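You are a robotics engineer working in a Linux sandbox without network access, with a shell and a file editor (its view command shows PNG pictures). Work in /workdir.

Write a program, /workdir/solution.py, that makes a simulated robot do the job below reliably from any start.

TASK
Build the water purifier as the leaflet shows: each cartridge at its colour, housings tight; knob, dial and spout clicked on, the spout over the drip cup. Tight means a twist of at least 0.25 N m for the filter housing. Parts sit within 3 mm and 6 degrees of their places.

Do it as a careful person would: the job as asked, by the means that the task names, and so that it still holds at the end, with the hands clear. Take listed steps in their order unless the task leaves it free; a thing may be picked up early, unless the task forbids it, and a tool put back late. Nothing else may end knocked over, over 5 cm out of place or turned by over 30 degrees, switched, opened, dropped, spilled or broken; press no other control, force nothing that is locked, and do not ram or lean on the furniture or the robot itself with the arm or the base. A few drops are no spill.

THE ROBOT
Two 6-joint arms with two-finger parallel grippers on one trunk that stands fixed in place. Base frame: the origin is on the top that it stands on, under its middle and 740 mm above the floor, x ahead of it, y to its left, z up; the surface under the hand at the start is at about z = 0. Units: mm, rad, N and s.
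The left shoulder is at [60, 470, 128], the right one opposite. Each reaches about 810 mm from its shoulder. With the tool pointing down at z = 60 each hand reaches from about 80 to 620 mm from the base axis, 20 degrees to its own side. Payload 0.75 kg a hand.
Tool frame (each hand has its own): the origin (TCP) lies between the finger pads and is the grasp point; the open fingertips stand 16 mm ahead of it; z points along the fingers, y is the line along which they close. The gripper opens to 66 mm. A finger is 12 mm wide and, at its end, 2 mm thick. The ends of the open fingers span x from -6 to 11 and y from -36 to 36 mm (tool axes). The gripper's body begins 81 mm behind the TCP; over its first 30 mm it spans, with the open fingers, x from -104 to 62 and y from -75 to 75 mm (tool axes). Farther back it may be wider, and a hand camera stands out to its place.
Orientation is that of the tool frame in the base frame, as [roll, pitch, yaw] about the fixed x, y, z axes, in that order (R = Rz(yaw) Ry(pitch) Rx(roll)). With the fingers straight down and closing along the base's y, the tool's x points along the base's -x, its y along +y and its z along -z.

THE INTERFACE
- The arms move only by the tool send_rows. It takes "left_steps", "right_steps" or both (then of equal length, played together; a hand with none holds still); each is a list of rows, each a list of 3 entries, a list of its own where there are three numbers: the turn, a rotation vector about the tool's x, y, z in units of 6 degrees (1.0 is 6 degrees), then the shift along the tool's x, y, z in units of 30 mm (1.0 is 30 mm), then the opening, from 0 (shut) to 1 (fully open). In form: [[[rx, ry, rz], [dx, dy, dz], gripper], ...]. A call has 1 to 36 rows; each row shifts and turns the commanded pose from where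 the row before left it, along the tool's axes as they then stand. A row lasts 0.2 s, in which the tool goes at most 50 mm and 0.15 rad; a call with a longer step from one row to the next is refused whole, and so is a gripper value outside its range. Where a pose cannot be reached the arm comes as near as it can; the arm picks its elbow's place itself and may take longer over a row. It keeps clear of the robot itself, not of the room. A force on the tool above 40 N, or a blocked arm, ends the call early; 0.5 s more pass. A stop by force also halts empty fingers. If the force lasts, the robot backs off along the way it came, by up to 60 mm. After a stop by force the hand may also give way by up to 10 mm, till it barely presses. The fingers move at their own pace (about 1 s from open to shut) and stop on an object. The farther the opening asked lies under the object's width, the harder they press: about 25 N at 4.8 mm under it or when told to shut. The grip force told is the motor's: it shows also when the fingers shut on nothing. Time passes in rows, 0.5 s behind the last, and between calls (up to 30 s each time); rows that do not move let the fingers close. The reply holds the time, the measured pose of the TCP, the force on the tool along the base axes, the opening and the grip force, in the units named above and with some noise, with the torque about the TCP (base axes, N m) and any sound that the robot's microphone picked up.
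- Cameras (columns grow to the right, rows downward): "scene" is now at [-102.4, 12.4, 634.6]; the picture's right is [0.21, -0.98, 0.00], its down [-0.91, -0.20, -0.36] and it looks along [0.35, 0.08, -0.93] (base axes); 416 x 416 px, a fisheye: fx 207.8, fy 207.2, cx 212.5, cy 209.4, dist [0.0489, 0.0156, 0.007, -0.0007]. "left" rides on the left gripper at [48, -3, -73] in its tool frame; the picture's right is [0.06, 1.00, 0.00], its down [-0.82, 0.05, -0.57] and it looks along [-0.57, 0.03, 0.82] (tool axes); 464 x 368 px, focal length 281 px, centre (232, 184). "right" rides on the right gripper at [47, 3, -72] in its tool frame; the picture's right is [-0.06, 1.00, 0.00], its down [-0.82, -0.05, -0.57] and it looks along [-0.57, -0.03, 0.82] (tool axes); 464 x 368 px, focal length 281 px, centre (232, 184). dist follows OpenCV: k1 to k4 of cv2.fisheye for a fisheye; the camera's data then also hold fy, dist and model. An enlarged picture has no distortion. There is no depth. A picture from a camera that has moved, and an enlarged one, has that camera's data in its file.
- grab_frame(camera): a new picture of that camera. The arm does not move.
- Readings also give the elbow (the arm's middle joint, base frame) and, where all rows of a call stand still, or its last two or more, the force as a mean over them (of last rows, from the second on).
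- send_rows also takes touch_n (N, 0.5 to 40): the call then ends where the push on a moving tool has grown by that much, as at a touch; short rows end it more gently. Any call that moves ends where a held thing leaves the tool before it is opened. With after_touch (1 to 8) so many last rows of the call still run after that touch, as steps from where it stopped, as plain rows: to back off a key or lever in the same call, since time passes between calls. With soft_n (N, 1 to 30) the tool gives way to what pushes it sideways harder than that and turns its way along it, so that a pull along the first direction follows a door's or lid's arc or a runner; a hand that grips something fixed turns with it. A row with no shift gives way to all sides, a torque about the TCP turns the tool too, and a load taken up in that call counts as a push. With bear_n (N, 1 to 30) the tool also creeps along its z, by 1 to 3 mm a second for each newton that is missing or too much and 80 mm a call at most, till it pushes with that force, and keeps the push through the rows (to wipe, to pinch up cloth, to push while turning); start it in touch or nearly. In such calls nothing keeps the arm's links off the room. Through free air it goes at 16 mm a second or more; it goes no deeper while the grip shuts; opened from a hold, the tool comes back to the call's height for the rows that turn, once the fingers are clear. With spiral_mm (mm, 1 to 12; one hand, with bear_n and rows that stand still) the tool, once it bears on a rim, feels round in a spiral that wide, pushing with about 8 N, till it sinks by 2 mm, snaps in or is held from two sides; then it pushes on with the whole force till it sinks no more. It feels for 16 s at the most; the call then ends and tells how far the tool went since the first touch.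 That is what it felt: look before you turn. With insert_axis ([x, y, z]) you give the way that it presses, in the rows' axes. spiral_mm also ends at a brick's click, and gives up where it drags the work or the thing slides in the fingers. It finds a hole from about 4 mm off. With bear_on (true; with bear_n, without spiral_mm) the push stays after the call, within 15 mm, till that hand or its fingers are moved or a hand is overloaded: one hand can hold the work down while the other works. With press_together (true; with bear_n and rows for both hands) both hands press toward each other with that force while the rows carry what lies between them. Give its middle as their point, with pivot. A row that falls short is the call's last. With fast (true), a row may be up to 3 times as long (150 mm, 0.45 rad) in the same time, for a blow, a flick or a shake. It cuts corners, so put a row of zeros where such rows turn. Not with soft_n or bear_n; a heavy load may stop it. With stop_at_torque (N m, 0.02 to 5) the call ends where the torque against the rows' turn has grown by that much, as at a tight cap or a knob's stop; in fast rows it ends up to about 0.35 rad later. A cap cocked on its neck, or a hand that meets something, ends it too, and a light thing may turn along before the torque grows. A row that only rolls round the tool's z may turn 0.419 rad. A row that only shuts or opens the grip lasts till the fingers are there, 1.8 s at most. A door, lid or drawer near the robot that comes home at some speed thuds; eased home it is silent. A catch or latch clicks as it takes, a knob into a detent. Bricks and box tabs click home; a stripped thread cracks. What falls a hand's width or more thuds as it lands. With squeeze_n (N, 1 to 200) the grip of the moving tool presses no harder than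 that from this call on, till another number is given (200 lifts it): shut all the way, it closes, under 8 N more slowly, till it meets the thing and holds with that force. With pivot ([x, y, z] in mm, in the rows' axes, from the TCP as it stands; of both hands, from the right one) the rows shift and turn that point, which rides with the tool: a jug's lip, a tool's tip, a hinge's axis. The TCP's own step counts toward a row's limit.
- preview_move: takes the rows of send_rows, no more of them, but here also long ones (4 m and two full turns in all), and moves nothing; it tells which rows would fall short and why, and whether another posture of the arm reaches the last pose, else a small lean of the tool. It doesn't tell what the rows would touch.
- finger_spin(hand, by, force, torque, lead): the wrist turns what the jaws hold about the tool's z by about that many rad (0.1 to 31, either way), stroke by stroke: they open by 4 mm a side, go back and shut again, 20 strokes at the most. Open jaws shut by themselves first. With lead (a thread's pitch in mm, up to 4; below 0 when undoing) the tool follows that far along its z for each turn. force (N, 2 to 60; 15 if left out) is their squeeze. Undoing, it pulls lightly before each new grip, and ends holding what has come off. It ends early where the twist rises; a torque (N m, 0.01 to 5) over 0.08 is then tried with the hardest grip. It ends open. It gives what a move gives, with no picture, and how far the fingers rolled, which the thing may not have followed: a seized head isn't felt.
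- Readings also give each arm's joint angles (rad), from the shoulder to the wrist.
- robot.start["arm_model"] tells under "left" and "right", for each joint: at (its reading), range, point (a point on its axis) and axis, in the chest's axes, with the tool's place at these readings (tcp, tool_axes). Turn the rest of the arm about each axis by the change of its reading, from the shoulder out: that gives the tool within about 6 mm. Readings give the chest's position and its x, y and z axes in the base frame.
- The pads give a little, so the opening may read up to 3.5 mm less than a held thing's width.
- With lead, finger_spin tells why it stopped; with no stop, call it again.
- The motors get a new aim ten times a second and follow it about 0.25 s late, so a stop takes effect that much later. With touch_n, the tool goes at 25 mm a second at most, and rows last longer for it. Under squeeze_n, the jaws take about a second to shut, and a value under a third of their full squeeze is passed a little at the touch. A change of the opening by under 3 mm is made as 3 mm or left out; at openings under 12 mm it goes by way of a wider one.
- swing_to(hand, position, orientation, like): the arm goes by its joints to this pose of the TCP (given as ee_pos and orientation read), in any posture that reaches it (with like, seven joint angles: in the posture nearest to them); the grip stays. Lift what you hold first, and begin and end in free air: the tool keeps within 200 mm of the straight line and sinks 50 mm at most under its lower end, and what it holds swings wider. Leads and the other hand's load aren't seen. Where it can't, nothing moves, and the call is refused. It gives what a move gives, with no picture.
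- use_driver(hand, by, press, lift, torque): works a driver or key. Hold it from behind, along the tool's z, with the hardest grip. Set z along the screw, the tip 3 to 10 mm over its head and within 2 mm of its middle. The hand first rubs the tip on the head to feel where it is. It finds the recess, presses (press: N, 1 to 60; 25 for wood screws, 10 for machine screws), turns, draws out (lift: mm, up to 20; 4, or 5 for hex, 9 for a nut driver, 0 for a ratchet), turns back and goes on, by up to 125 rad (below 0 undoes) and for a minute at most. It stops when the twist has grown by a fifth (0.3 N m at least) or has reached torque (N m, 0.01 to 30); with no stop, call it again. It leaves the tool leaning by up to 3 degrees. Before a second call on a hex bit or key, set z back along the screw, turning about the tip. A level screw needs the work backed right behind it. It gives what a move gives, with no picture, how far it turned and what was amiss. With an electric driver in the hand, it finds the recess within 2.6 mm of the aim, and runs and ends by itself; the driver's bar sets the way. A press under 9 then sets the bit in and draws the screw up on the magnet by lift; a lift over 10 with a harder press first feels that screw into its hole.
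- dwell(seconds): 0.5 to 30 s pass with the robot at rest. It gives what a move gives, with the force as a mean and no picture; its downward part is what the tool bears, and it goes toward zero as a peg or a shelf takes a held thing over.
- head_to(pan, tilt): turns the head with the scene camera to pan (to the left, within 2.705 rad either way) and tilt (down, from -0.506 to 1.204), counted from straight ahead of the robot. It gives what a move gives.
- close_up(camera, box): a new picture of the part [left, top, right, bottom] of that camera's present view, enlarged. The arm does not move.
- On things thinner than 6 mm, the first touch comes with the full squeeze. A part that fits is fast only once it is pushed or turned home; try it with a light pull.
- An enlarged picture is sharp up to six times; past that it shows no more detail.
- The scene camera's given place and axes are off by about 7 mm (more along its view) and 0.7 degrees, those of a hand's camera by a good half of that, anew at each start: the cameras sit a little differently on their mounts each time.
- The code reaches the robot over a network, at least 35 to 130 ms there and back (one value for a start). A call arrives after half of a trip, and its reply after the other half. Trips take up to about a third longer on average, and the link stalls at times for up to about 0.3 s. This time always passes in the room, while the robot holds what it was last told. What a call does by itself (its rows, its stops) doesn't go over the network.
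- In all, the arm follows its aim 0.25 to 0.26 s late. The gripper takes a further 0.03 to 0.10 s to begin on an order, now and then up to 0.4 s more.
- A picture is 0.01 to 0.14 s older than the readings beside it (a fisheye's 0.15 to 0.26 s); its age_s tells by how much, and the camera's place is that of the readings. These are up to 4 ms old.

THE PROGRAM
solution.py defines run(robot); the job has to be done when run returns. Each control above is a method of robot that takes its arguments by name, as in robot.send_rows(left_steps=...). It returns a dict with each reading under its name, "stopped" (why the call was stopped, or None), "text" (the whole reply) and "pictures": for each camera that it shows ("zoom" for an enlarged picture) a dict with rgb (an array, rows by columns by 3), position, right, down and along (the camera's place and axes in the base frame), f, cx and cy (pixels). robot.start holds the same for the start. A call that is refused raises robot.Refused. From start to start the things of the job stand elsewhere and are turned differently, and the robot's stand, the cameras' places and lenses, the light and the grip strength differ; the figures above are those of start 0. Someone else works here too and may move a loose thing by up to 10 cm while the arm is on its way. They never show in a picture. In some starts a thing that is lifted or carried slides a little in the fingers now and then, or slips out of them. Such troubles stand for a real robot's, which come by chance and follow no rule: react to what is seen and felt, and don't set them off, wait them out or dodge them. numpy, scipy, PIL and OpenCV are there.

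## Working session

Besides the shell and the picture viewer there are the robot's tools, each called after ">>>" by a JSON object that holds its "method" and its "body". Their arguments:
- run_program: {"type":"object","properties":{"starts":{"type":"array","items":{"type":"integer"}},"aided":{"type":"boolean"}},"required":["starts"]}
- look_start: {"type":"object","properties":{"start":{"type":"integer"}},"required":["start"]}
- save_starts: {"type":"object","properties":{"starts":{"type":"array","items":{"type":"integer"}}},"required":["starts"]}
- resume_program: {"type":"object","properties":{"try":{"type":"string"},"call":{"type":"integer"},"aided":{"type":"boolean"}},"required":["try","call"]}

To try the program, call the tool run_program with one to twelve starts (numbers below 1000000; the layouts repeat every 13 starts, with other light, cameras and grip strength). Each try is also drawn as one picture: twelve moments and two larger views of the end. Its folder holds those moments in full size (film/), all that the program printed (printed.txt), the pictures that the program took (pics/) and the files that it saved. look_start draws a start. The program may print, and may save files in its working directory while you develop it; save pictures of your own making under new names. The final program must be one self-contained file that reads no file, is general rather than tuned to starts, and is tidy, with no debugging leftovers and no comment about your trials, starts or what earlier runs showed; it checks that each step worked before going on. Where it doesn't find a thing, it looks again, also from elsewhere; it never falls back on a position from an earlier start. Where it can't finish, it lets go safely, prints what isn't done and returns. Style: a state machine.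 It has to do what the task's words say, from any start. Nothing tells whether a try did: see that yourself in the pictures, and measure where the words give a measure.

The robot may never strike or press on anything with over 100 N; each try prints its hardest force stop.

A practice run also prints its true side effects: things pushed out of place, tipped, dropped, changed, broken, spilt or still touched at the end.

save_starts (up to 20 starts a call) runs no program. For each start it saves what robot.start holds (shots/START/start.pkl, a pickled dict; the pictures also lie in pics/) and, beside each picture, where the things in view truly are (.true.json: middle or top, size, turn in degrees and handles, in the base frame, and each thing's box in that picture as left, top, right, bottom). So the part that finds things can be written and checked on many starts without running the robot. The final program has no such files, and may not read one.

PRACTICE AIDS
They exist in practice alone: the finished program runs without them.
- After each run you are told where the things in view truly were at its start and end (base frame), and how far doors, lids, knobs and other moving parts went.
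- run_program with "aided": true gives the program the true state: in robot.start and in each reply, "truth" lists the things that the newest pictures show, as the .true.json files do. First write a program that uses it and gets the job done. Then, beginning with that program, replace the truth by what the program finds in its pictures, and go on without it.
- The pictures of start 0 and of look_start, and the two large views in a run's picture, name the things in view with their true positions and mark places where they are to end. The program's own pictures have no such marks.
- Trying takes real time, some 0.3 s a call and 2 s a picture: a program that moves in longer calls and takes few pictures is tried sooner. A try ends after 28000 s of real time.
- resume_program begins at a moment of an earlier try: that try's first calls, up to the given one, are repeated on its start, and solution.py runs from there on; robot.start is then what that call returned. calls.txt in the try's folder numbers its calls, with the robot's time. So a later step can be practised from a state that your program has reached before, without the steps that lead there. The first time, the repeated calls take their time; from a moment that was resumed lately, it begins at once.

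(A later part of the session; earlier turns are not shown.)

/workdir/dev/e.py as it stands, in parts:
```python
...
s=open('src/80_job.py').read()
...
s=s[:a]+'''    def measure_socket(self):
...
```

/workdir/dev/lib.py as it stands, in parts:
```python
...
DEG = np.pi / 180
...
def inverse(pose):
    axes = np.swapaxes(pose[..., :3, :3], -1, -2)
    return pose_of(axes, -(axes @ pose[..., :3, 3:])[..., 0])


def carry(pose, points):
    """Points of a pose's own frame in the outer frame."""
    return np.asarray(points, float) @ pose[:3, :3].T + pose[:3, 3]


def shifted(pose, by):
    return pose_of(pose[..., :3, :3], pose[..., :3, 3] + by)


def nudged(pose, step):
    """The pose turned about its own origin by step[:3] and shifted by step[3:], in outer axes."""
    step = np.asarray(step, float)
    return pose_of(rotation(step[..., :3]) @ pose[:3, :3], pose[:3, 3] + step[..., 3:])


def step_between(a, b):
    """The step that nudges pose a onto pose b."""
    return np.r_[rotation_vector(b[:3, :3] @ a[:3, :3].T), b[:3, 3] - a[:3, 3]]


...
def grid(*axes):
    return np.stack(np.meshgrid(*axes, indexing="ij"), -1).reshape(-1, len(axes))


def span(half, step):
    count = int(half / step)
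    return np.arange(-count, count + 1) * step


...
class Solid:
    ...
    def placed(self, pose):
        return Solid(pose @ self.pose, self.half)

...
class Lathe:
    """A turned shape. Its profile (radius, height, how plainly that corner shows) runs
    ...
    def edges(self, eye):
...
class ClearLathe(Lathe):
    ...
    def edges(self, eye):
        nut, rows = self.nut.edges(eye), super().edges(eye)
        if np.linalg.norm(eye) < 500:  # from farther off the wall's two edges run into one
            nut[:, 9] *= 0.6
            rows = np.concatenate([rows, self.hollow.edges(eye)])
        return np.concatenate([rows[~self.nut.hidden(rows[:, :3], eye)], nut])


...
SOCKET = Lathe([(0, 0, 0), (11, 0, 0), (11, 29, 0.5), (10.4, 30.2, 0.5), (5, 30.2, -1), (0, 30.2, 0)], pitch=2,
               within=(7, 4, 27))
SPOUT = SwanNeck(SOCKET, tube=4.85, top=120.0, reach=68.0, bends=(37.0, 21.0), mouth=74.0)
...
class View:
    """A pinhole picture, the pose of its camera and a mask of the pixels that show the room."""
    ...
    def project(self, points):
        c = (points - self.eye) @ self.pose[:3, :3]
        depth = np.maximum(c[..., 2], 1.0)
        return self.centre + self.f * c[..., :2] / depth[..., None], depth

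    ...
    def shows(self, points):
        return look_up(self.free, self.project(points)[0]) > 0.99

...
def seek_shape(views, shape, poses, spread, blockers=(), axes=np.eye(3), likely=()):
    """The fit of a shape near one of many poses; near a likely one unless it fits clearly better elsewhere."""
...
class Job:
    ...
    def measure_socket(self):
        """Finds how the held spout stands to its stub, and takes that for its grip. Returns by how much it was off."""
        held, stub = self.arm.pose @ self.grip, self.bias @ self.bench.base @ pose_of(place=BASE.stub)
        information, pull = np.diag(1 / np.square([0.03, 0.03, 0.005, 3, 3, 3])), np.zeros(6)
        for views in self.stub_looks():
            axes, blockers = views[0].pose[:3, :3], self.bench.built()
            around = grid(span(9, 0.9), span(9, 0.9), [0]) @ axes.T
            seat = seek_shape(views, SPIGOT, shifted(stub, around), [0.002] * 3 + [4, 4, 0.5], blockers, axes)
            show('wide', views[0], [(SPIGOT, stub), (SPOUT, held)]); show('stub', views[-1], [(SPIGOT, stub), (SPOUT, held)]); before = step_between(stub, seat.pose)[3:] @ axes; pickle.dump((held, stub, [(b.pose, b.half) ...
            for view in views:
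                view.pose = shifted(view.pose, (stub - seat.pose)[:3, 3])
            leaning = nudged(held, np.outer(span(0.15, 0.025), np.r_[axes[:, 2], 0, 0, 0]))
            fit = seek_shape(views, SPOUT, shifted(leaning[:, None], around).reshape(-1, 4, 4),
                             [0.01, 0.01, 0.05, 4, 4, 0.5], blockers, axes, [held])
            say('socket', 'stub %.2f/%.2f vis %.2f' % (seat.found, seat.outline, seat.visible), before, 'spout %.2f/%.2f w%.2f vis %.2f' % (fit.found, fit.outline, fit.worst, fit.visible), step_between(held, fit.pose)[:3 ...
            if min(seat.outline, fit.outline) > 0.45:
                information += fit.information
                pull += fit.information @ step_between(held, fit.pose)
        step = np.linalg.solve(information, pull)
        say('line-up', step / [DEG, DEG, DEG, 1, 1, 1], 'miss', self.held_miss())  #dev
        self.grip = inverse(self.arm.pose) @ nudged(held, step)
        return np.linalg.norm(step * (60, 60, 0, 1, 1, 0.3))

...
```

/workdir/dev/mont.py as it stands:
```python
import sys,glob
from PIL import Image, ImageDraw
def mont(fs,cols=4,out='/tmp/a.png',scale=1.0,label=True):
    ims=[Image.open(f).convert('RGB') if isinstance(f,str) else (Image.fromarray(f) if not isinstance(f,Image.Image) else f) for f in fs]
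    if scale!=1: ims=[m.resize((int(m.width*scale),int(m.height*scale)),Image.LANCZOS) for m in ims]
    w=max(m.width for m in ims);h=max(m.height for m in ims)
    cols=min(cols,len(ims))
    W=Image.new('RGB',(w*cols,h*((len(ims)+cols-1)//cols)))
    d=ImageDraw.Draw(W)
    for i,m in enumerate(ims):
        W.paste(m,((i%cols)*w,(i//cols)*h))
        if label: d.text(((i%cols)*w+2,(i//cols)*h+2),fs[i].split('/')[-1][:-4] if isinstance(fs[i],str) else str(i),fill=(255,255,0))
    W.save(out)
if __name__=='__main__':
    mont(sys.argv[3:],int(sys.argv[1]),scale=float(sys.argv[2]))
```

```bash
cd /workdir/dev; for s in 1010 1012 1015 1018 1019; do echo "== $s"; sed -n '/PLAN spout [lr]/,$p' ../runs/054_start$s/log.txt | grep "^PLAN\|^pair\|^socket\|^line-up\|^down\|TROUBLE" | sed 's/  */ /g' | cut -c1-170; done; for s in 1014 1016; do echo "== $s"; sed -n '/PLAN spout [lr]/,$p' ../runs/054_start$s/log.txt | grep "^PLAN\|^pair\|^socket\|^line-up\|^down\|TROUBLE\|^grip\|^centred\|   !" | sed 's/  */ /g' | cut -c1-170 | head -32; done
```

```text
== 1010
PLAN spout right merit 1.26 seat leans 28 24 from [ 268.17 -194.06 11.86] truth [-0.2 1.8 -0.8 3.7 4. ]
pair [0.95 0.93] [[81.0, 265.0, 138.0], [-227.0, 159.0, 138.0]] 0.8946043185074759
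socket stub 0.69/0.72 vis 0.65 [ 0.29 -1.78 0.13] spout 0.57/0.61 w0.31 vis 0.44 [ 0.19 -0. -0.79] [-2.2 0.04 -0.01]
socket stub 0.56/0.58 vis 0.65 [ 1.13 -2.04 0.1 ] spout 0.53/0.59 w0.32 vis 0.46 [0.66 0.86 0.99] [-0.82 -0.65 0.21]
line-up [ 1.41 0.29 0.24 -2.12 0.41 0.05] miss [-1.27 -1.26 22.6 ]
down to 8 [-1.08 3.18 16.83] [-11.1, -10.1, -0.5]
down to 8 [-0.84 2.79 16.64] [-8.5, -7.5, 0.0]
down to 8 [ 0.27 2.06 12.82] [7.8, 9.5, 2.1]
down to 8 [-0.42 -0.06 11.32] [-7.8, -6.1, -3.1]
down to 4 [0.2 1.27 5.75] [8.2, 8.7, 2.8]
down to 4 [0.02 0.68 5.77] [-2.0, -1.9, -1.3]
== 1012
PLAN spout right merit 2.11 seat leans 3 0 from [ 295.98 -230.64 12.12] truth [ 2.3 1. -0.2 3.3 4. ]
pair [0.93 0.95] [[-147.0, 237.0, 135.0], [-165.0, 170.0, 200.0]] 0.3025955369601927
socket stub 0.68/0.71 vis 0.69 [-0.75 -1.42 0.09] spout 0.66/0.72 w0.49 vis 0.51 [-1.22 -0.99 -2.83] [-2.45 0.72 0.81]
socket stub 0.48/0.50 vis 0.60 [-0.98 -4.87 0.02] spout 0.60/0.63 w0.54 vis 0.58 [-1.22 -0.9 -2.35] [-2.56 4.44 0.63]
line-up [-1.67 1.9 0.86 1.33 -5.49 -0.15] miss [ 0.6 0.41 23.87]
pair [0.93 0.95] [[-147.0, 237.0, 135.0], [-165.0, 170.0, 200.0]] 0.3025955369601927
socket stub 0.64/0.67 vis 0.67 [-0.79 -2.7 0.04] spout 0.65/0.70 w0.46 vis 0.52 [ 0.09 -0.38 -0.51] [-1.2 -0.13 -0.06]
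socket stub 0.30/0.33 vis 0.52 [-0.53 -8.31 -0. ] spout 0.74/0.78 w0.61 vis 0.58 [-0.43 -0.7 0. ] [-1.37 4.93 -0. ]
line-up [-0.16 0.61 -0.05 -0.93 -0.79 -0.2 ] miss [ 0.31 -1.36 22.44]
down to 8 [-1.03 -1.38 8.27] [-4.1, -3.4, -3.0]
down to 4 [-0.91 -1.56 4.85] [-4.0, -4.2, -3.3]
== 1015
PLAN spout right merit 1.60 (array([216.32, 120.53]), np.float64(85.58819894238363)) leans 13 16 from [ 328.69 -229.82 12.22] truth [-1.5 -0.5 -0.1 3.2 4. ]
pair [0.97 0.97] [[252.0, 122.0, 133.0], [-38.0, 278.0, 133.0]] 0.9002707512304393
socket stub 0.64/0.67 vis 0.67 [-2.24 -1.44 0.17] spout 0.60/0.67 w0.45 vis 0.48 [ 0.45 0.18 -1.79] [ 0.18 -0.46 -0.35]
socket stub 0.49/0.50 vis 0.71 [-0.56 0.27 0.04] spout 0.55/0.59 w0.42 vis 0.51 [-0.19 0.81 -1.03] [ 0.19 -2.54 -0.3 ]
line-up [ 1.72 0.79 0.42 0.09 0.12 -1.56] miss [ 0.32 2.18 22.16]
down to 5 [-0.09 -0.86 -1.58] [4.6, 16.8, 2.8]
down to 2 [ 0.3 0.31 -1.74] [4.0, 14.1, 4.7]
TROUBLE release a straight move leaves the arm's reach
PLAN spout left merit 1.89 seat leans 16 16 from [217.43 120.04 45.37] truth [ 0.4 -5.2 10. 0.3 4. ]
== 1018
PLAN spout right merit 2.13 seat leans 3 0 from [ 297.07 -288.02 12.34] truth [0.2 1.4 0.2 2.9 4. ]
pair [0.95 0.95] [[-212.0, 219.0, 259.0], [-192.0, 201.0, 136.0]] 0.24731847958173825
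socket stub 0.35/0.37 vis 0.58 [-4.3 -6.69 0.01] spout 0.54/0.56 w0.47 vis 0.64 [-0.3 -0.08 1.18] [ 4.01 5.7 -0.2 ]
socket stub 0.45/0.46 vis 0.69 [-0.57 -1.36 0.05] spout 0.59/0.62 w0.55 vis 0.53 [-0.17 0.2 0.76] [ 1.29 1.19 -0.31]
line-up [ 0.44 -0.66 0.01 0.97 0.92 1.16] miss [ 0.42 -0.23 22.11]
down to 8 [ 1.3 -1.36 8.76] [-2.5, -3.0, -1.9]
down to 4 [ 0.92 -1.36 3.46] [-2.3, -3.1, -2.9]
== 1019
PLAN spout right merit 2.12 seat leans 3 0 from [ 356.91 -272.13 12.4 ] truth [ 1.5 0.3 -0.1 3.4 4. ]
pair [0.95 0.93] [[-146.0, 237.0, 136.0], [-196.0, 132.0, 201.0]] 0.4182696158676728
socket stub 0.52/0.53 vis 0.69 [ 0.06 -1.5 0.1 ] spout 0.52/0.57 w0.40 vis 0.50 [ 0.27 -0.84 0.35] [-1.18 0.21 -0.27]
socket stub 0.34/0.36 vis 0.60 [-3.05 -5.81 -0.02] spout 0.64/0.69 w0.53 vis 0.55 [ 0.32 -2.15 1.49] [0.89 5.33 0.06]
line-up [ 0.42 0.28 -0.21 -0.73 -1.15 -0.07] miss [-0.34 -1.88 22.72]
down to 8 [0.22 0.63 8.57] [1.2, 2.3, -1.9]
down to 4 [-0.06 0.55 3.87] [0.7, 1.8, -2.1]
== 1014
PLAN spout right merit 1.06 (array([137.77, 54.47]), np.float64(64.6410413958038)) leans 13 14 from [ 342.53 -152.2 11.86] truth [-1.5 -0.8 -0.7 3.5 4. ]
grip 0.69/0.71 vis 0.55 [-0.09 1.55 -1.58 -0.97 1.13 -0.48] opening 9.6 truth [ 0. -0. -1.4 1.8 1. ] before [ 0.5 -0.3 -2.5 0.6 1. ]
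centred 1.4 [-0.9 -0. 21.07]
pair [0.97 0.97] [[324.0, 154.0, 177.0], [-41.0, 301.0, 260.0]] 0.8691766189672604
socket stub 0.45/0.48 vis 0.62 [-1.12 -2.15 0.08] spout 0.66/0.71 w0.45 vis 0.64 [ 0.73 -1.38 -2.38] [-3.61 -1.63 -0.1 ]
socket stub 0.46/0.50 vis 0.47 [-6.61 -9.06 -0.02] spout 0.65/0.68 w0.35 vis 0.67 [ 0.82 -0.84 2.76] [13.15 6.71 -0.1 ]
line-up [ 4.3 -1.67 -1.34 12.41 9.63 7.96] miss [ 0.52 0.78 23.23]
centred 0.9 [ 0.25 0.22 20.88]
pair [0.97 0.97] [[324.0, 154.0, 177.0], [-41.0, 301.0, 260.0]] 0.8691766189672604
socket stub 0.35/0.37 vis 0.66 [-1.16 -1.26 0.08] spout 0.64/0.68 w0.50 vis 0.62 [ 0.38 -1.62 2.03] [ 1.98 -0.87 0.77]
socket stub 0.52/0.57 vis 0.46 [-6.96 -9.12 0.03] spout 0.64/0.67 w0.39 vis 0.66 [-0.59 1.71 -0.24] [-2.92 7.62 0.75]
line-up [-0.12 -0.83 1.04 -1.73 -7.05 4.34] miss [-3.73 -3.51 21.07]
centred 2.2 [-0.03 2.21 19.83]
pair [0.97 0.97] [[324.0, 154.0, 177.0], [-41.0, 301.0, 260.0]] 0.8691766189672604
socket stub 0.43/0.48 vis 0.46 [-6.88 -9.45 0.02] spout 0.56/0.59 w0.33 vis 0.63 [-0.66 -0.25 -2.99] [-4.39 11.02 0.13]
socket stub 0.25/0.27 vis 0.53 [-1.02 -5.8 0.08] spout 0.63/0.69 w0.40 vis 0.62 [ 0.7 -1.48 8.01] [6.35 7.81 0.78]
line-up [-0.42 2.6 0.54 -2.92 -8.48 7.36] miss [-0. 2.2 20.87]
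 ! 154 None ["right hand out of reach, approached as far as the arm can: row 2 (row 2: the arm would meet the robot's body; short by 5.0 mm and 0.017 rad)"]
TROUBLE insert the right arm was stopped: out of reach
grip 0.57/0.57 vis 0.57 [ 0.5 9.87 3.79 -4.3 -0.5 19.11] opening 9.6 truth [ 7.7 0.9 0.7 11.3 10. ] before [10.4 -1.4 16.3 1.4 10. ]
TROUBLE bring there is no place to set the spout down
grip 0.64/0.66 vis 0.56 [ 0.8 0.22 1.13 -1.52 -0.89 0.92] opening 9.6 truth [ 8.8 1.7 0.5 11.6 10. ] before [ 7.5 1.2 1.2 11.2 10. ]
grip 0.62/0.64 vis 0.58 [-1.2 -1.24 -0.84 5.56 0.14 -2.62] opening 9.6 truth [6.3 1.9 1. 1.6 3. ] before [5.1 6.6 0.3 0.2 3. ]
 ! 174 None ["right hand out of reach, approached as far as the arm can: row 4 (row 4: the arm would meet the robot's body; short by 3.0 mm and 0.0 rad)"]
TROUBLE line_up the right arm was stopped: out of reach
grip 0.66/0.68 vis 0.56 [ 1.7 0.63 -0.59 -0.69 -0.12 0.01] opening 9.6 truth [7.3 3.6 1.4 1.8 4. ] before [6.1 2.8 0.7 0.6 4. ]
grip 0.62/0.65 vis 0.57 [ 1.6 -0.75 -1.15 -0.38 -0.01 -1.58] opening 9.6 truth [9. 4.3 4.1 2.3 3. ] before [7.6 3. 2.2 0.3 3. ]
centred 2.3 [-0.24 -1.25 18.03]
pair [0.97 0.97] [[251.0, 120.0, 137.0], [-41.0, 301.0, 260.0]] 0.8691766189672604
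socket stub 0.35/0.37 vis 0.71 [-2.58 0.83 0.12] spout 0.73/0.80 w0.55 vis 0.52 [ 0.35 -0. 0.04] [0.83 1.62 0.5 ]
socket stub 0.43/0.48 vis 0.44 [ -6.93 -10.31 0.03] spout 0.69/0.74 w0.54 vis 0.72 [ 0.15 -0.05 0.71] [-0.36 10.8 0.1 ]
line-up [ 0.36 -0.51 -0.3 0.79 -5.75 8.95] miss [-0.2 0.02 21.8 ]
== 1016
PLAN spout right merit 2.11 seat leans 3 0 from [ 244.59 -223.96 12.02] truth [ 3. -0.4 -0.4 3.3 4. ]
grip 0.62/0.66 vis 0.61 [ 0.91 -1.33 0.37 -1.58 -0.9 0.41] opening 9.6 truth [ 1.8 -1.1 -1.3 1.6 0. ] before [ 0.1 -0. -0.2 0.2 0. ]
centred 1.1 [ 0.4 0.17 23.98]
pair [0.47 0.93] [[169.0, 318.0, 173.0], [-128.0, 196.0, 325.0]] 0.7954959052890253
socket stub 0.39/0.40 vis 1.00 [ 0.54 0.96 -0.05] spout 0.59/0.64 w0.45 vis 0.45 [ 0.03 0.18 -0.87] [-2.17 0.76 0.15]
socket stub 0.41/0.42 vis 0.50 [ 6.12 -10.46 -0.01] spout 0.64/0.67 w0.58 vis 0.68 [ 0.87 1.47 -3.21] [-6.47 7.91 -0.09]
line-up [0. 0. 0. 0. 0. 0.] miss [ 1.59 1.63 24.8 ]
centred 0.5 [-0.3 0.24 18.7 ]
down to 8 [ 1.32 1.46 13.69] [-1.4, -3.9, 1.1]
down to 8 [ 1.43 1.56 13.59] [-1.4, -1.2, 3.1]
centred 1.0 [ 0.66 0.8 17.53]
down to 8 [-0.74 3.04 13.63] [3.2, 4.7, 7.0]
down to 8 [-0.58 2.25 13.69] [-2.1, -1.2, 1.6]
centred 1.2 [ 0.25 -0.31 16.53]
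down to 8 [ 1.14 1.65 13.2 ] [-0.1, 0.3, 4.5]
down to 8 [ 1.4 1.14 13.29] [-0.5, 0.2, 3.4]
centred 0.9 [ 0.28 -0.01 16.47]
TROUBLE insert the spout does not go on
grip 0.69/0.72 vis 0.62 [ 0.47 0.71 1.68 -0.85 -0.62 -1.6 ] opening 9.6 truth [ 1.6 -2.4 -1.4 0.9 2. ] before [ 0.9 -2.4 -3.4 0.1 2. ]
grip 0.73/0.76 vis 0.60 [ 0.26 0.28 0.11 -1.73 -0.32 0.44] opening 9.6 truth [ 3.8 -2.4 -1.4 0.4 2. ] before [ 2.1 -2. -1.1 0.1 2. ]
centred 0.5 [ 0.53 -0.11 23.01]
pair [0.5 0.93] [[169.0, 318.0, 173.0], [-128.0, 196.0, 325.0]] 0.7954959052890255
socket stub 0.46/0.47 vis 1.00 [ 0.18 0.93 -0.1 ] spout 0.56/0.61 w0.41 vis 0.46 [ 0.53 0.71 -0.6 ] [-4.51 0.17 0.12]
socket stub 0.35/0.36 vis 1.00 [3.91 8.14 0.01] spout 0.59/0.63 w0.51 vis 0.68 [ 0.27 2.39 -1.96] [ -4.37 -12.32 -0.68]
line-up [ 0.83 0.03 0.07 -4.29 1.52 0.03] miss [ 0.61 0.35 23.52]
centred 0.6 [-0.01 0.44 23.34]
pair [0.5 0.95] [[169.0, 318.0, 173.0], [-128.0, 196.0, 325.0]] 0.7954959052890255
socket stub 0.44/0.45 vis 1.00 [ 0.27 0.6 -0.02] spout 0.60/0.66 w0.42 vis 0.46 [ 0.09 -0.73 0.58] [ 0.45 -0.06 -0.2 ]
socket stub 0.37/0.37 vis 0.55 [-5.29 -9.48 0.02] spout 0.64/0.66 w0.62 vis 0.69 [-0.03 2.2 -1.98] [ 9.47 7.18 -0.59]
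line-up [0. 0. 0. 0. 0. 0.] miss [ 1.01 1.71 23.57]
centred 0.5 [ 0.13 -0.32 18.65]
down to 8 [ 1.3 1.48 13.44] [0.0, 0.5, 3.5]
```

```bash
cd /workdir/dev; R=../runs/054_start; python3 mont.py 4 0.8 $(ls ${R}1010/v*_stub.jpg | head -2) $(ls ${R}1012/v*_stub.jpg | head -2) $(ls ${R}1014/v*_stub.jpg | head -2) $(ls ${R}1016/v*_stub.jpg | head -2) $(ls ${R}1018/v*_stub.jpg | head -2) $(ls ${R}1019/v*_stub.jpg | head -2)
```

```text
(no output)
```

View /tmp/a.png

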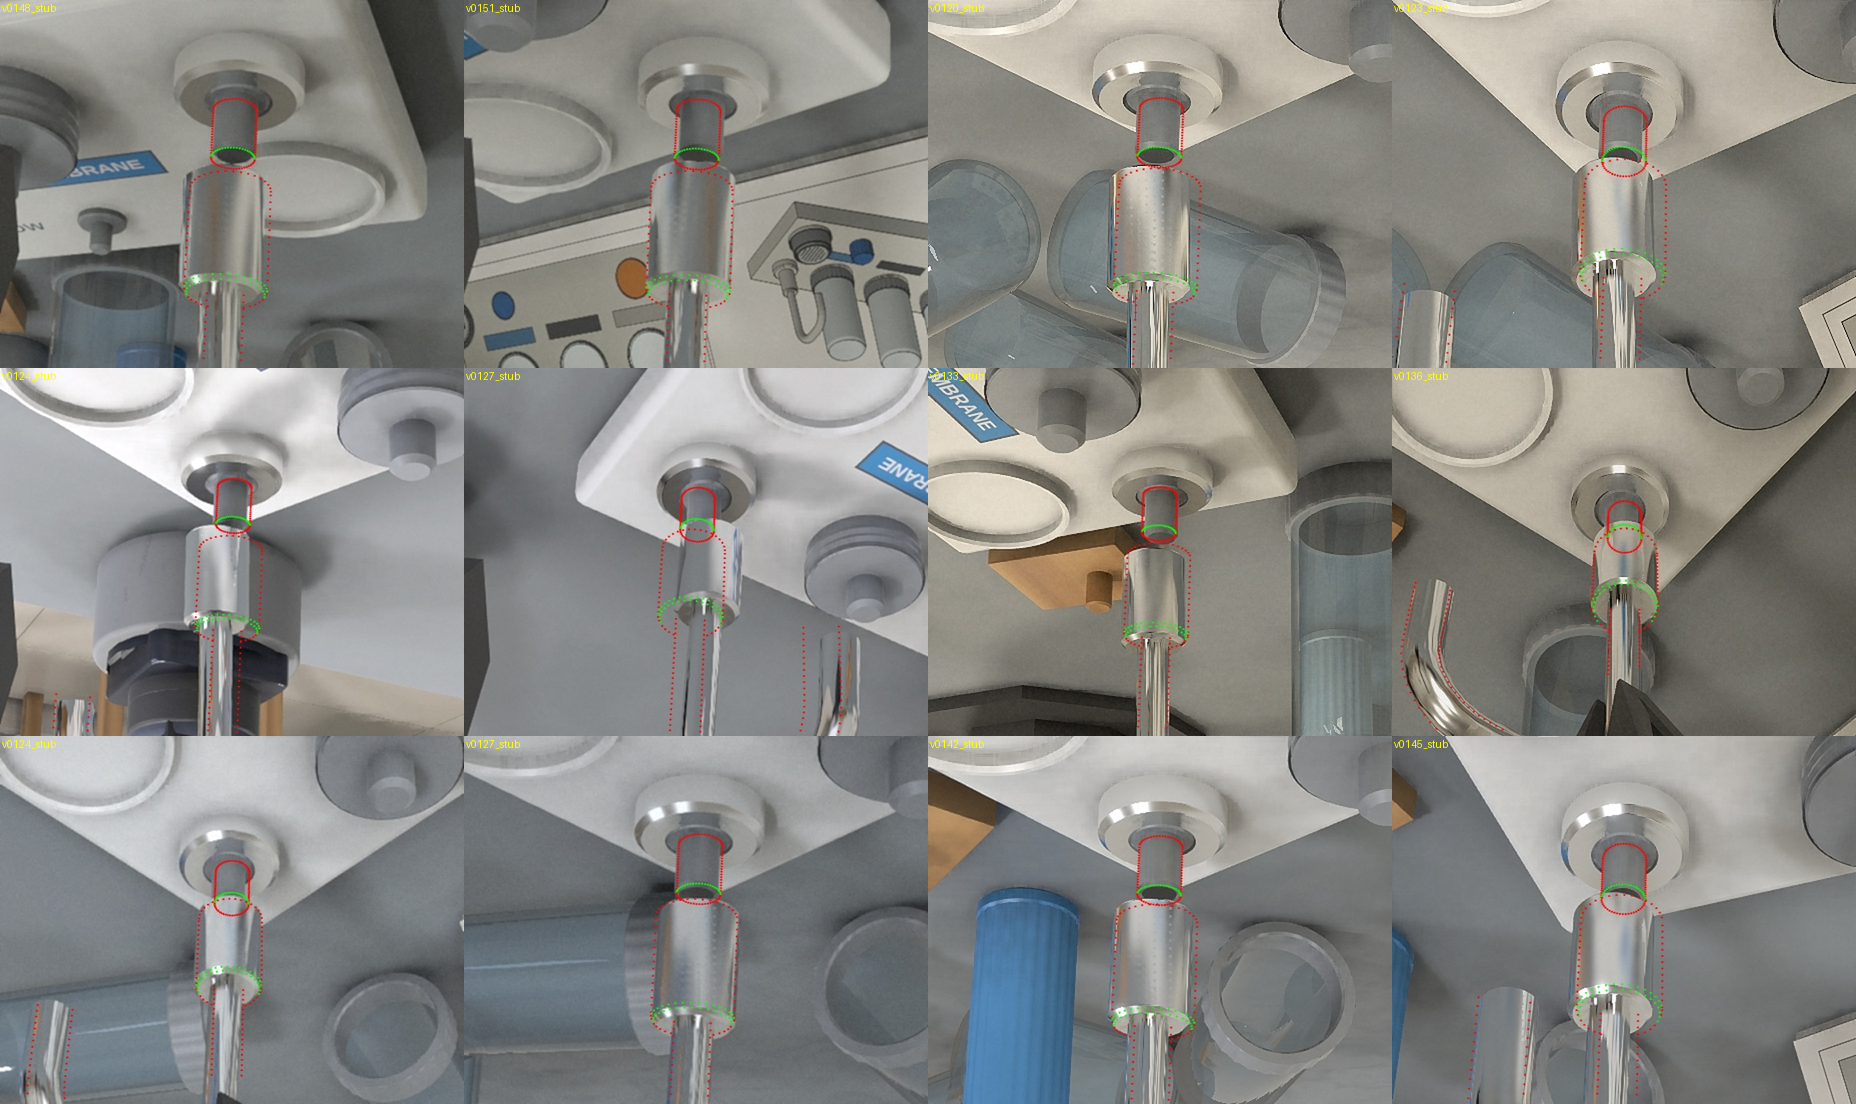

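```bash
cd /workdir/dev; sed -n 1,25p off.py; cat > k1.py <<'EOF'
from off import *
import glob,pickle,sys
from mont import mont
def load(p):
    png,f,c,pose,free,truth=pickle.load(open(p,'rb')); im=cv2.imdecode(png,1)
    return View(im,f,c,pose,np.unpackbits(free)[:im.shape[0]*im.shape[1]].reshape(im.shape[:2]).astype('f4'))
def draw(view,items,scale=1.25):
    im=cv2.resize((255*(np.clip(view.rgb,0,255)/255)**.8).astype('u1'),None,fx=scale,fy=scale,interpolation=cv2.INTER_CUBIC)
    for shape,pose in items:
        e=shape.edges(carry(inverse(pose),view.eye)); P=carry(pose,e[:,:3]); u=view.project(P)[0]
        for a,w,ok in zip(u,e[:,9],view.shows(P)):
            if ok: cv2.circle(im,tuple(((a*scale-.5)*8).astype(int).tolist()),5,(255,0,0) if w>.9 else (0,255,0),-1,cv2.LINE_AA,3)
    h,w=im.shape[:2]
    return im[:int(h*.9),int(w*.28):int(w*.72)]
COLLARED=Lathe([(0,0,0),(18,0,0),(18,8,.5),(16,10,.5),(9.2,10,.7),(6,10.3,.3),(6,25,.2),(0,25,0)],pitch=1.2)
ims=[]
for d in sorted(glob.glob('/workdir/runs/054_start*')):
    ks=sorted(glob.glob(d+'/k*.pkl'))[:int(sys.argv[1])]
    for k in ks:
        n=k[-8:-4]; held,stub,bl=pickle.load(open(k,'rb'))
        views=[load(d+'/w%s_%s.pkl'%(n,t)) for t in('wide','stub')]
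        axes=views[0].pose[:3,:3]
        around=grid(span(5,.8),span(5,.8),[0])@axes.T
        blockers=[s.placed(held) for s in SOCKET.solids]
        seat=seek_shape(views,COLLARED,shifted(stub,around),[.002]*3+[3,3,.5],blockers,axes,[stub])
        b=step_between(stub,seat.pose)[3:]@axes
        for v in views: v.pose=shifted(v.pose,(stub-seat.pose)[:3,3])
        around=grid(span(9,.9),span(9,.9),[0])@axes.T
        leaning=nudged(held,np.outer(span(.15,.025),np.r_[axes[:,2],0,0,0]))
        fit=seek_shape(views,SPOUT,shifted(leaning[:,None],around).reshape(-1,4,4),[.01,.01,.05,4,4,.5],(),axes,[held])
        print(d[-4:],n,'stub %.2f/%.2f'%(seat.found,seat.outline),b.round(1),'spout %.2f/%.2f'%(fit.found,fit.outline),(step_between(held,fit.pose)[:3]@axes/DEG).round(1),(step_between(held,fit.pose)[3:]@axes).round(1))
        ims.append(draw(views[-1],[(COLLARED,stub),(SPOUT,fit.pose)]))
mont(ims,7)
EOF
python3 k1.py 2
```

```text
"""offline replay of saved states and views: from off import *"""
import glob,os,sys,pickle
os.makedirs('/tmp/offw',exist_ok=True); os.chdir('/tmp/offw')
exec(''.join(open(f).read() for f in sorted(glob.glob('/workdir/dev/src/*.py')))+open('/workdir/dev/t_spy.py').read())
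LOG=sys.stdout
class _R:
    start={}; Refused=RuntimeError
def state(path):
    return load_state(_R(),path)[0]
def saved_view(path):
    png,f,c,pose,free,truth=pickle.load(open(path,'rb')); rgb=cv2.imdecode(png,1)
    SPY[0].truth=truth
    for t in truth or []:
        if 'base' in t['name']: SPY[0].known['base']=t
    return View(rgb,f,c,pose,np.unpackbits(free)[:rgb.shape[0]*rgb.shape[1]].reshape(rgb.shape[:2]).astype(np.float32))
def after(spath,tag):
    d,n=os.path.dirname(spath),int(os.path.basename(spath)[1:5])
    return [f for f in sorted(glob.glob(d+'/w*_%s.pkl'%tag)) if int(os.path.basename(f)[1:5])>n][0]
def quiet():
    globals().update(say=lambda *a:0,show=lambda *a:0)
   seek 0.64 0.45 0.64 0.64 0.64 0.22 0.64 0.64 0.30 0.13 0.49 0.64
   seek 0.61 0.39 0.61 0.62 0.61 0.61 0.62 0.62 0.61 0.62 0.48 0.60
1010 0148 stub 0.64/0.64 [ 0.8 -1.8 -0.3] spout 0.57/0.61 [ 0.2 -0.  -0.8] [-2.7  0.1  0. ]
   seek 0.61 0.61 0.61 0.29 0.61 0.61 0.24 0.25 0.61 0.13 0.36 0.14
   seek 0.59 0.47 0.59 0.49 0.44 0.59 0.58 0.59 0.44 0.59 0.49 0.59
1010 0151 stub 0.61/0.61 [ 1.1 -0.9 -0.2] spout 0.53/0.59 [0.6 0.8 1. ] [-0.8 -1.7  0.2]
   seek 0.65 0.53 0.65 0.65 0.65 0.65 0.65 0.67 0.27 0.23 0.65 0.65
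   seek 0.65 0.54 0.69 0.72 0.56 0.64 0.69 0.72 0.56 0.56 0.71 0.56
1012 0120 stub 0.67/0.65 [-1.3 -1.6  0.2] spout 0.61/0.65 [ 0.6  1.1 -3. ] [-1.8  1.1 -0.3]
   seek 0.67 0.41 0.66 0.66 0.67 0.66 0.42 0.66 0.20 0.21 0.67 0.46
   seek 0.66 0.48 0.70 0.67 0.63 0.70 0.70 0.65 0.71 0.71 0.46 0.63
1012 0123 stub 0.68/0.67 [-1.7 -1.7  0.4] spout 0.63/0.66 [-1.3 -0.5 -2.8] [-1.8  1.3  0.5]
   seek 0.64 0.64 0.64 0.64 0.64 0.64 0.32 0.64 0.52 0.44 0.38 0.64
   seek 0.71 0.47 0.70 0.69 0.67 0.69 0.69 0.68 0.69 0.71 0.58 0.60
1014 0124 stub 0.62/0.64 [-1.2 -0.5  0.3] spout 0.67/0.71 [ 0.7 -1.3 -2.4] [-3.5 -3.3 -0.1]
   seek 0.62 0.37 0.62 0.62 0.62 0.62 0.29 0.22 0.62 0.19 0.18 0.37
   seek 0.68 0.45 0.65 0.64 0.64 0.67 0.67 0.59 0.68 0.68 0.59 0.64
1014 0127 stub 0.66/0.62 [ 2.8 -0.4  0.5] spout 0.65/0.68 [ 0.8 -0.9  2.8] [ 3.7 -2.1 -0.1]
   seek 0.75 0.33 0.75 0.75 0.67 0.75 0.75 0.75 0.33 0.21 0.14 0.75
   seek 0.66 0.59 0.66 0.66 0.66 0.66 0.62 0.34 0.42 0.66 0.40 0.33
1015 0128 stub 0.69/0.75 [-2.8 -1.6  0.3] spout 0.60/0.66 [ 0.5  0.2 -1.8] [ 0.7 -0.3 -0.4]
   seek 0.70 0.37 0.70 0.70 0.70 0.70 0.69 0.51 0.70 0.15 0.21 0.28
   seek 0.58 0.56 0.58 0.58 0.58 0.58 0.59 0.55 0.41 0.55 0.47 0.47
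1015 0131 stub 0.70/0.70 [-0.6 -2.1 -0.4] spout 0.54/0.58 [-0.2  0.9 -1.1] [ 0.2 -0.1 -0.3]
   seek 0.71 0.72 0.71 0.71 0.71 0.46 0.71 0.71 0.44 0.15 0.43 0.21
   seek 0.65 0.45 0.65 0.45 0.65 0.50 0.60 0.45 0.64 0.49 0.50 0.65
1016 0133 stub 0.68/0.72 [0.6 1.  0.4] spout 0.60/0.65 [ 0.1  0.3 -0.9] [-2.2  0.7  0.2]
   seek 0.60 0.45 0.60 0.60 0.60 0.40 0.60 0.48 0.39 0.17 0.26 0.60
   seek 0.65 0.45 0.63 0.67 0.64 0.66 0.67 0.50 0.64 0.67 0.64 0.59
1016 0136 stub 0.60/0.60 [-1.8 -1.3  0.1] spout 0.62/0.65 [ 1.8  0.1 -0.1] [ 1.5 -1.3 -0. ]
   seek 0.63 0.58 0.63 0.63 0.29 0.63 0.24 0.44 0.63 0.51 0.35 0.22
   seek 0.53 0.55 0.51 0.53 0.56 0.53 0.55 0.46 0.54 0.53 0.54 0.53
1018 0124 stub 0.62/0.63 [-1.4 -0.6  0.1] spout 0.54/0.55 [-0.1 -0.1  1.2] [ 1.1 -0.5 -0.1]
   seek 0.67 0.67 0.67 0.67 0.67 0.67 0.25 0.28 0.44 0.67 0.67 0.16
   seek 0.61 0.60 0.59 0.60 0.61 0.59 0.62 0.59 0.45 0.43 0.62 0.42
1018 0127 stub 0.65/0.67 [-0.6 -0.6  0.7] spout 0.59/0.61 [-0.1  0.4  0.6] [ 1.2  0.3 -0.4]
   seek 0.66 0.67 0.66 0.66 0.66 0.66 0.22 0.22 0.39 0.34 0.19 0.23
   seek 0.56 0.52 0.56 0.56 0.45 0.52 0.51 0.52 0.48 0.41 0.52 0.53
1019 0142 stub 0.67/0.67 [ 0.2 -1.2  0.6] spout 0.51/0.56 [ 0.3 -0.7  0.3] [-1.3 -0.2 -0.3]
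   seek 0.78 0.78 0.78 0.78 0.78 0.33 0.31 0.26 0.78 0.78 0.78 0.49
   seek 0.69 0.42 0.68 0.69 0.68 0.68 0.43 0.56 0.69 0.69 0.69 0.56
1019 0145 stub 0.73/0.78 [ 0.1 -0.6  0.5] spout 0.64/0.69 [ 0.3 -2.1  1.4] [-2.2  0.  -0. ]
```

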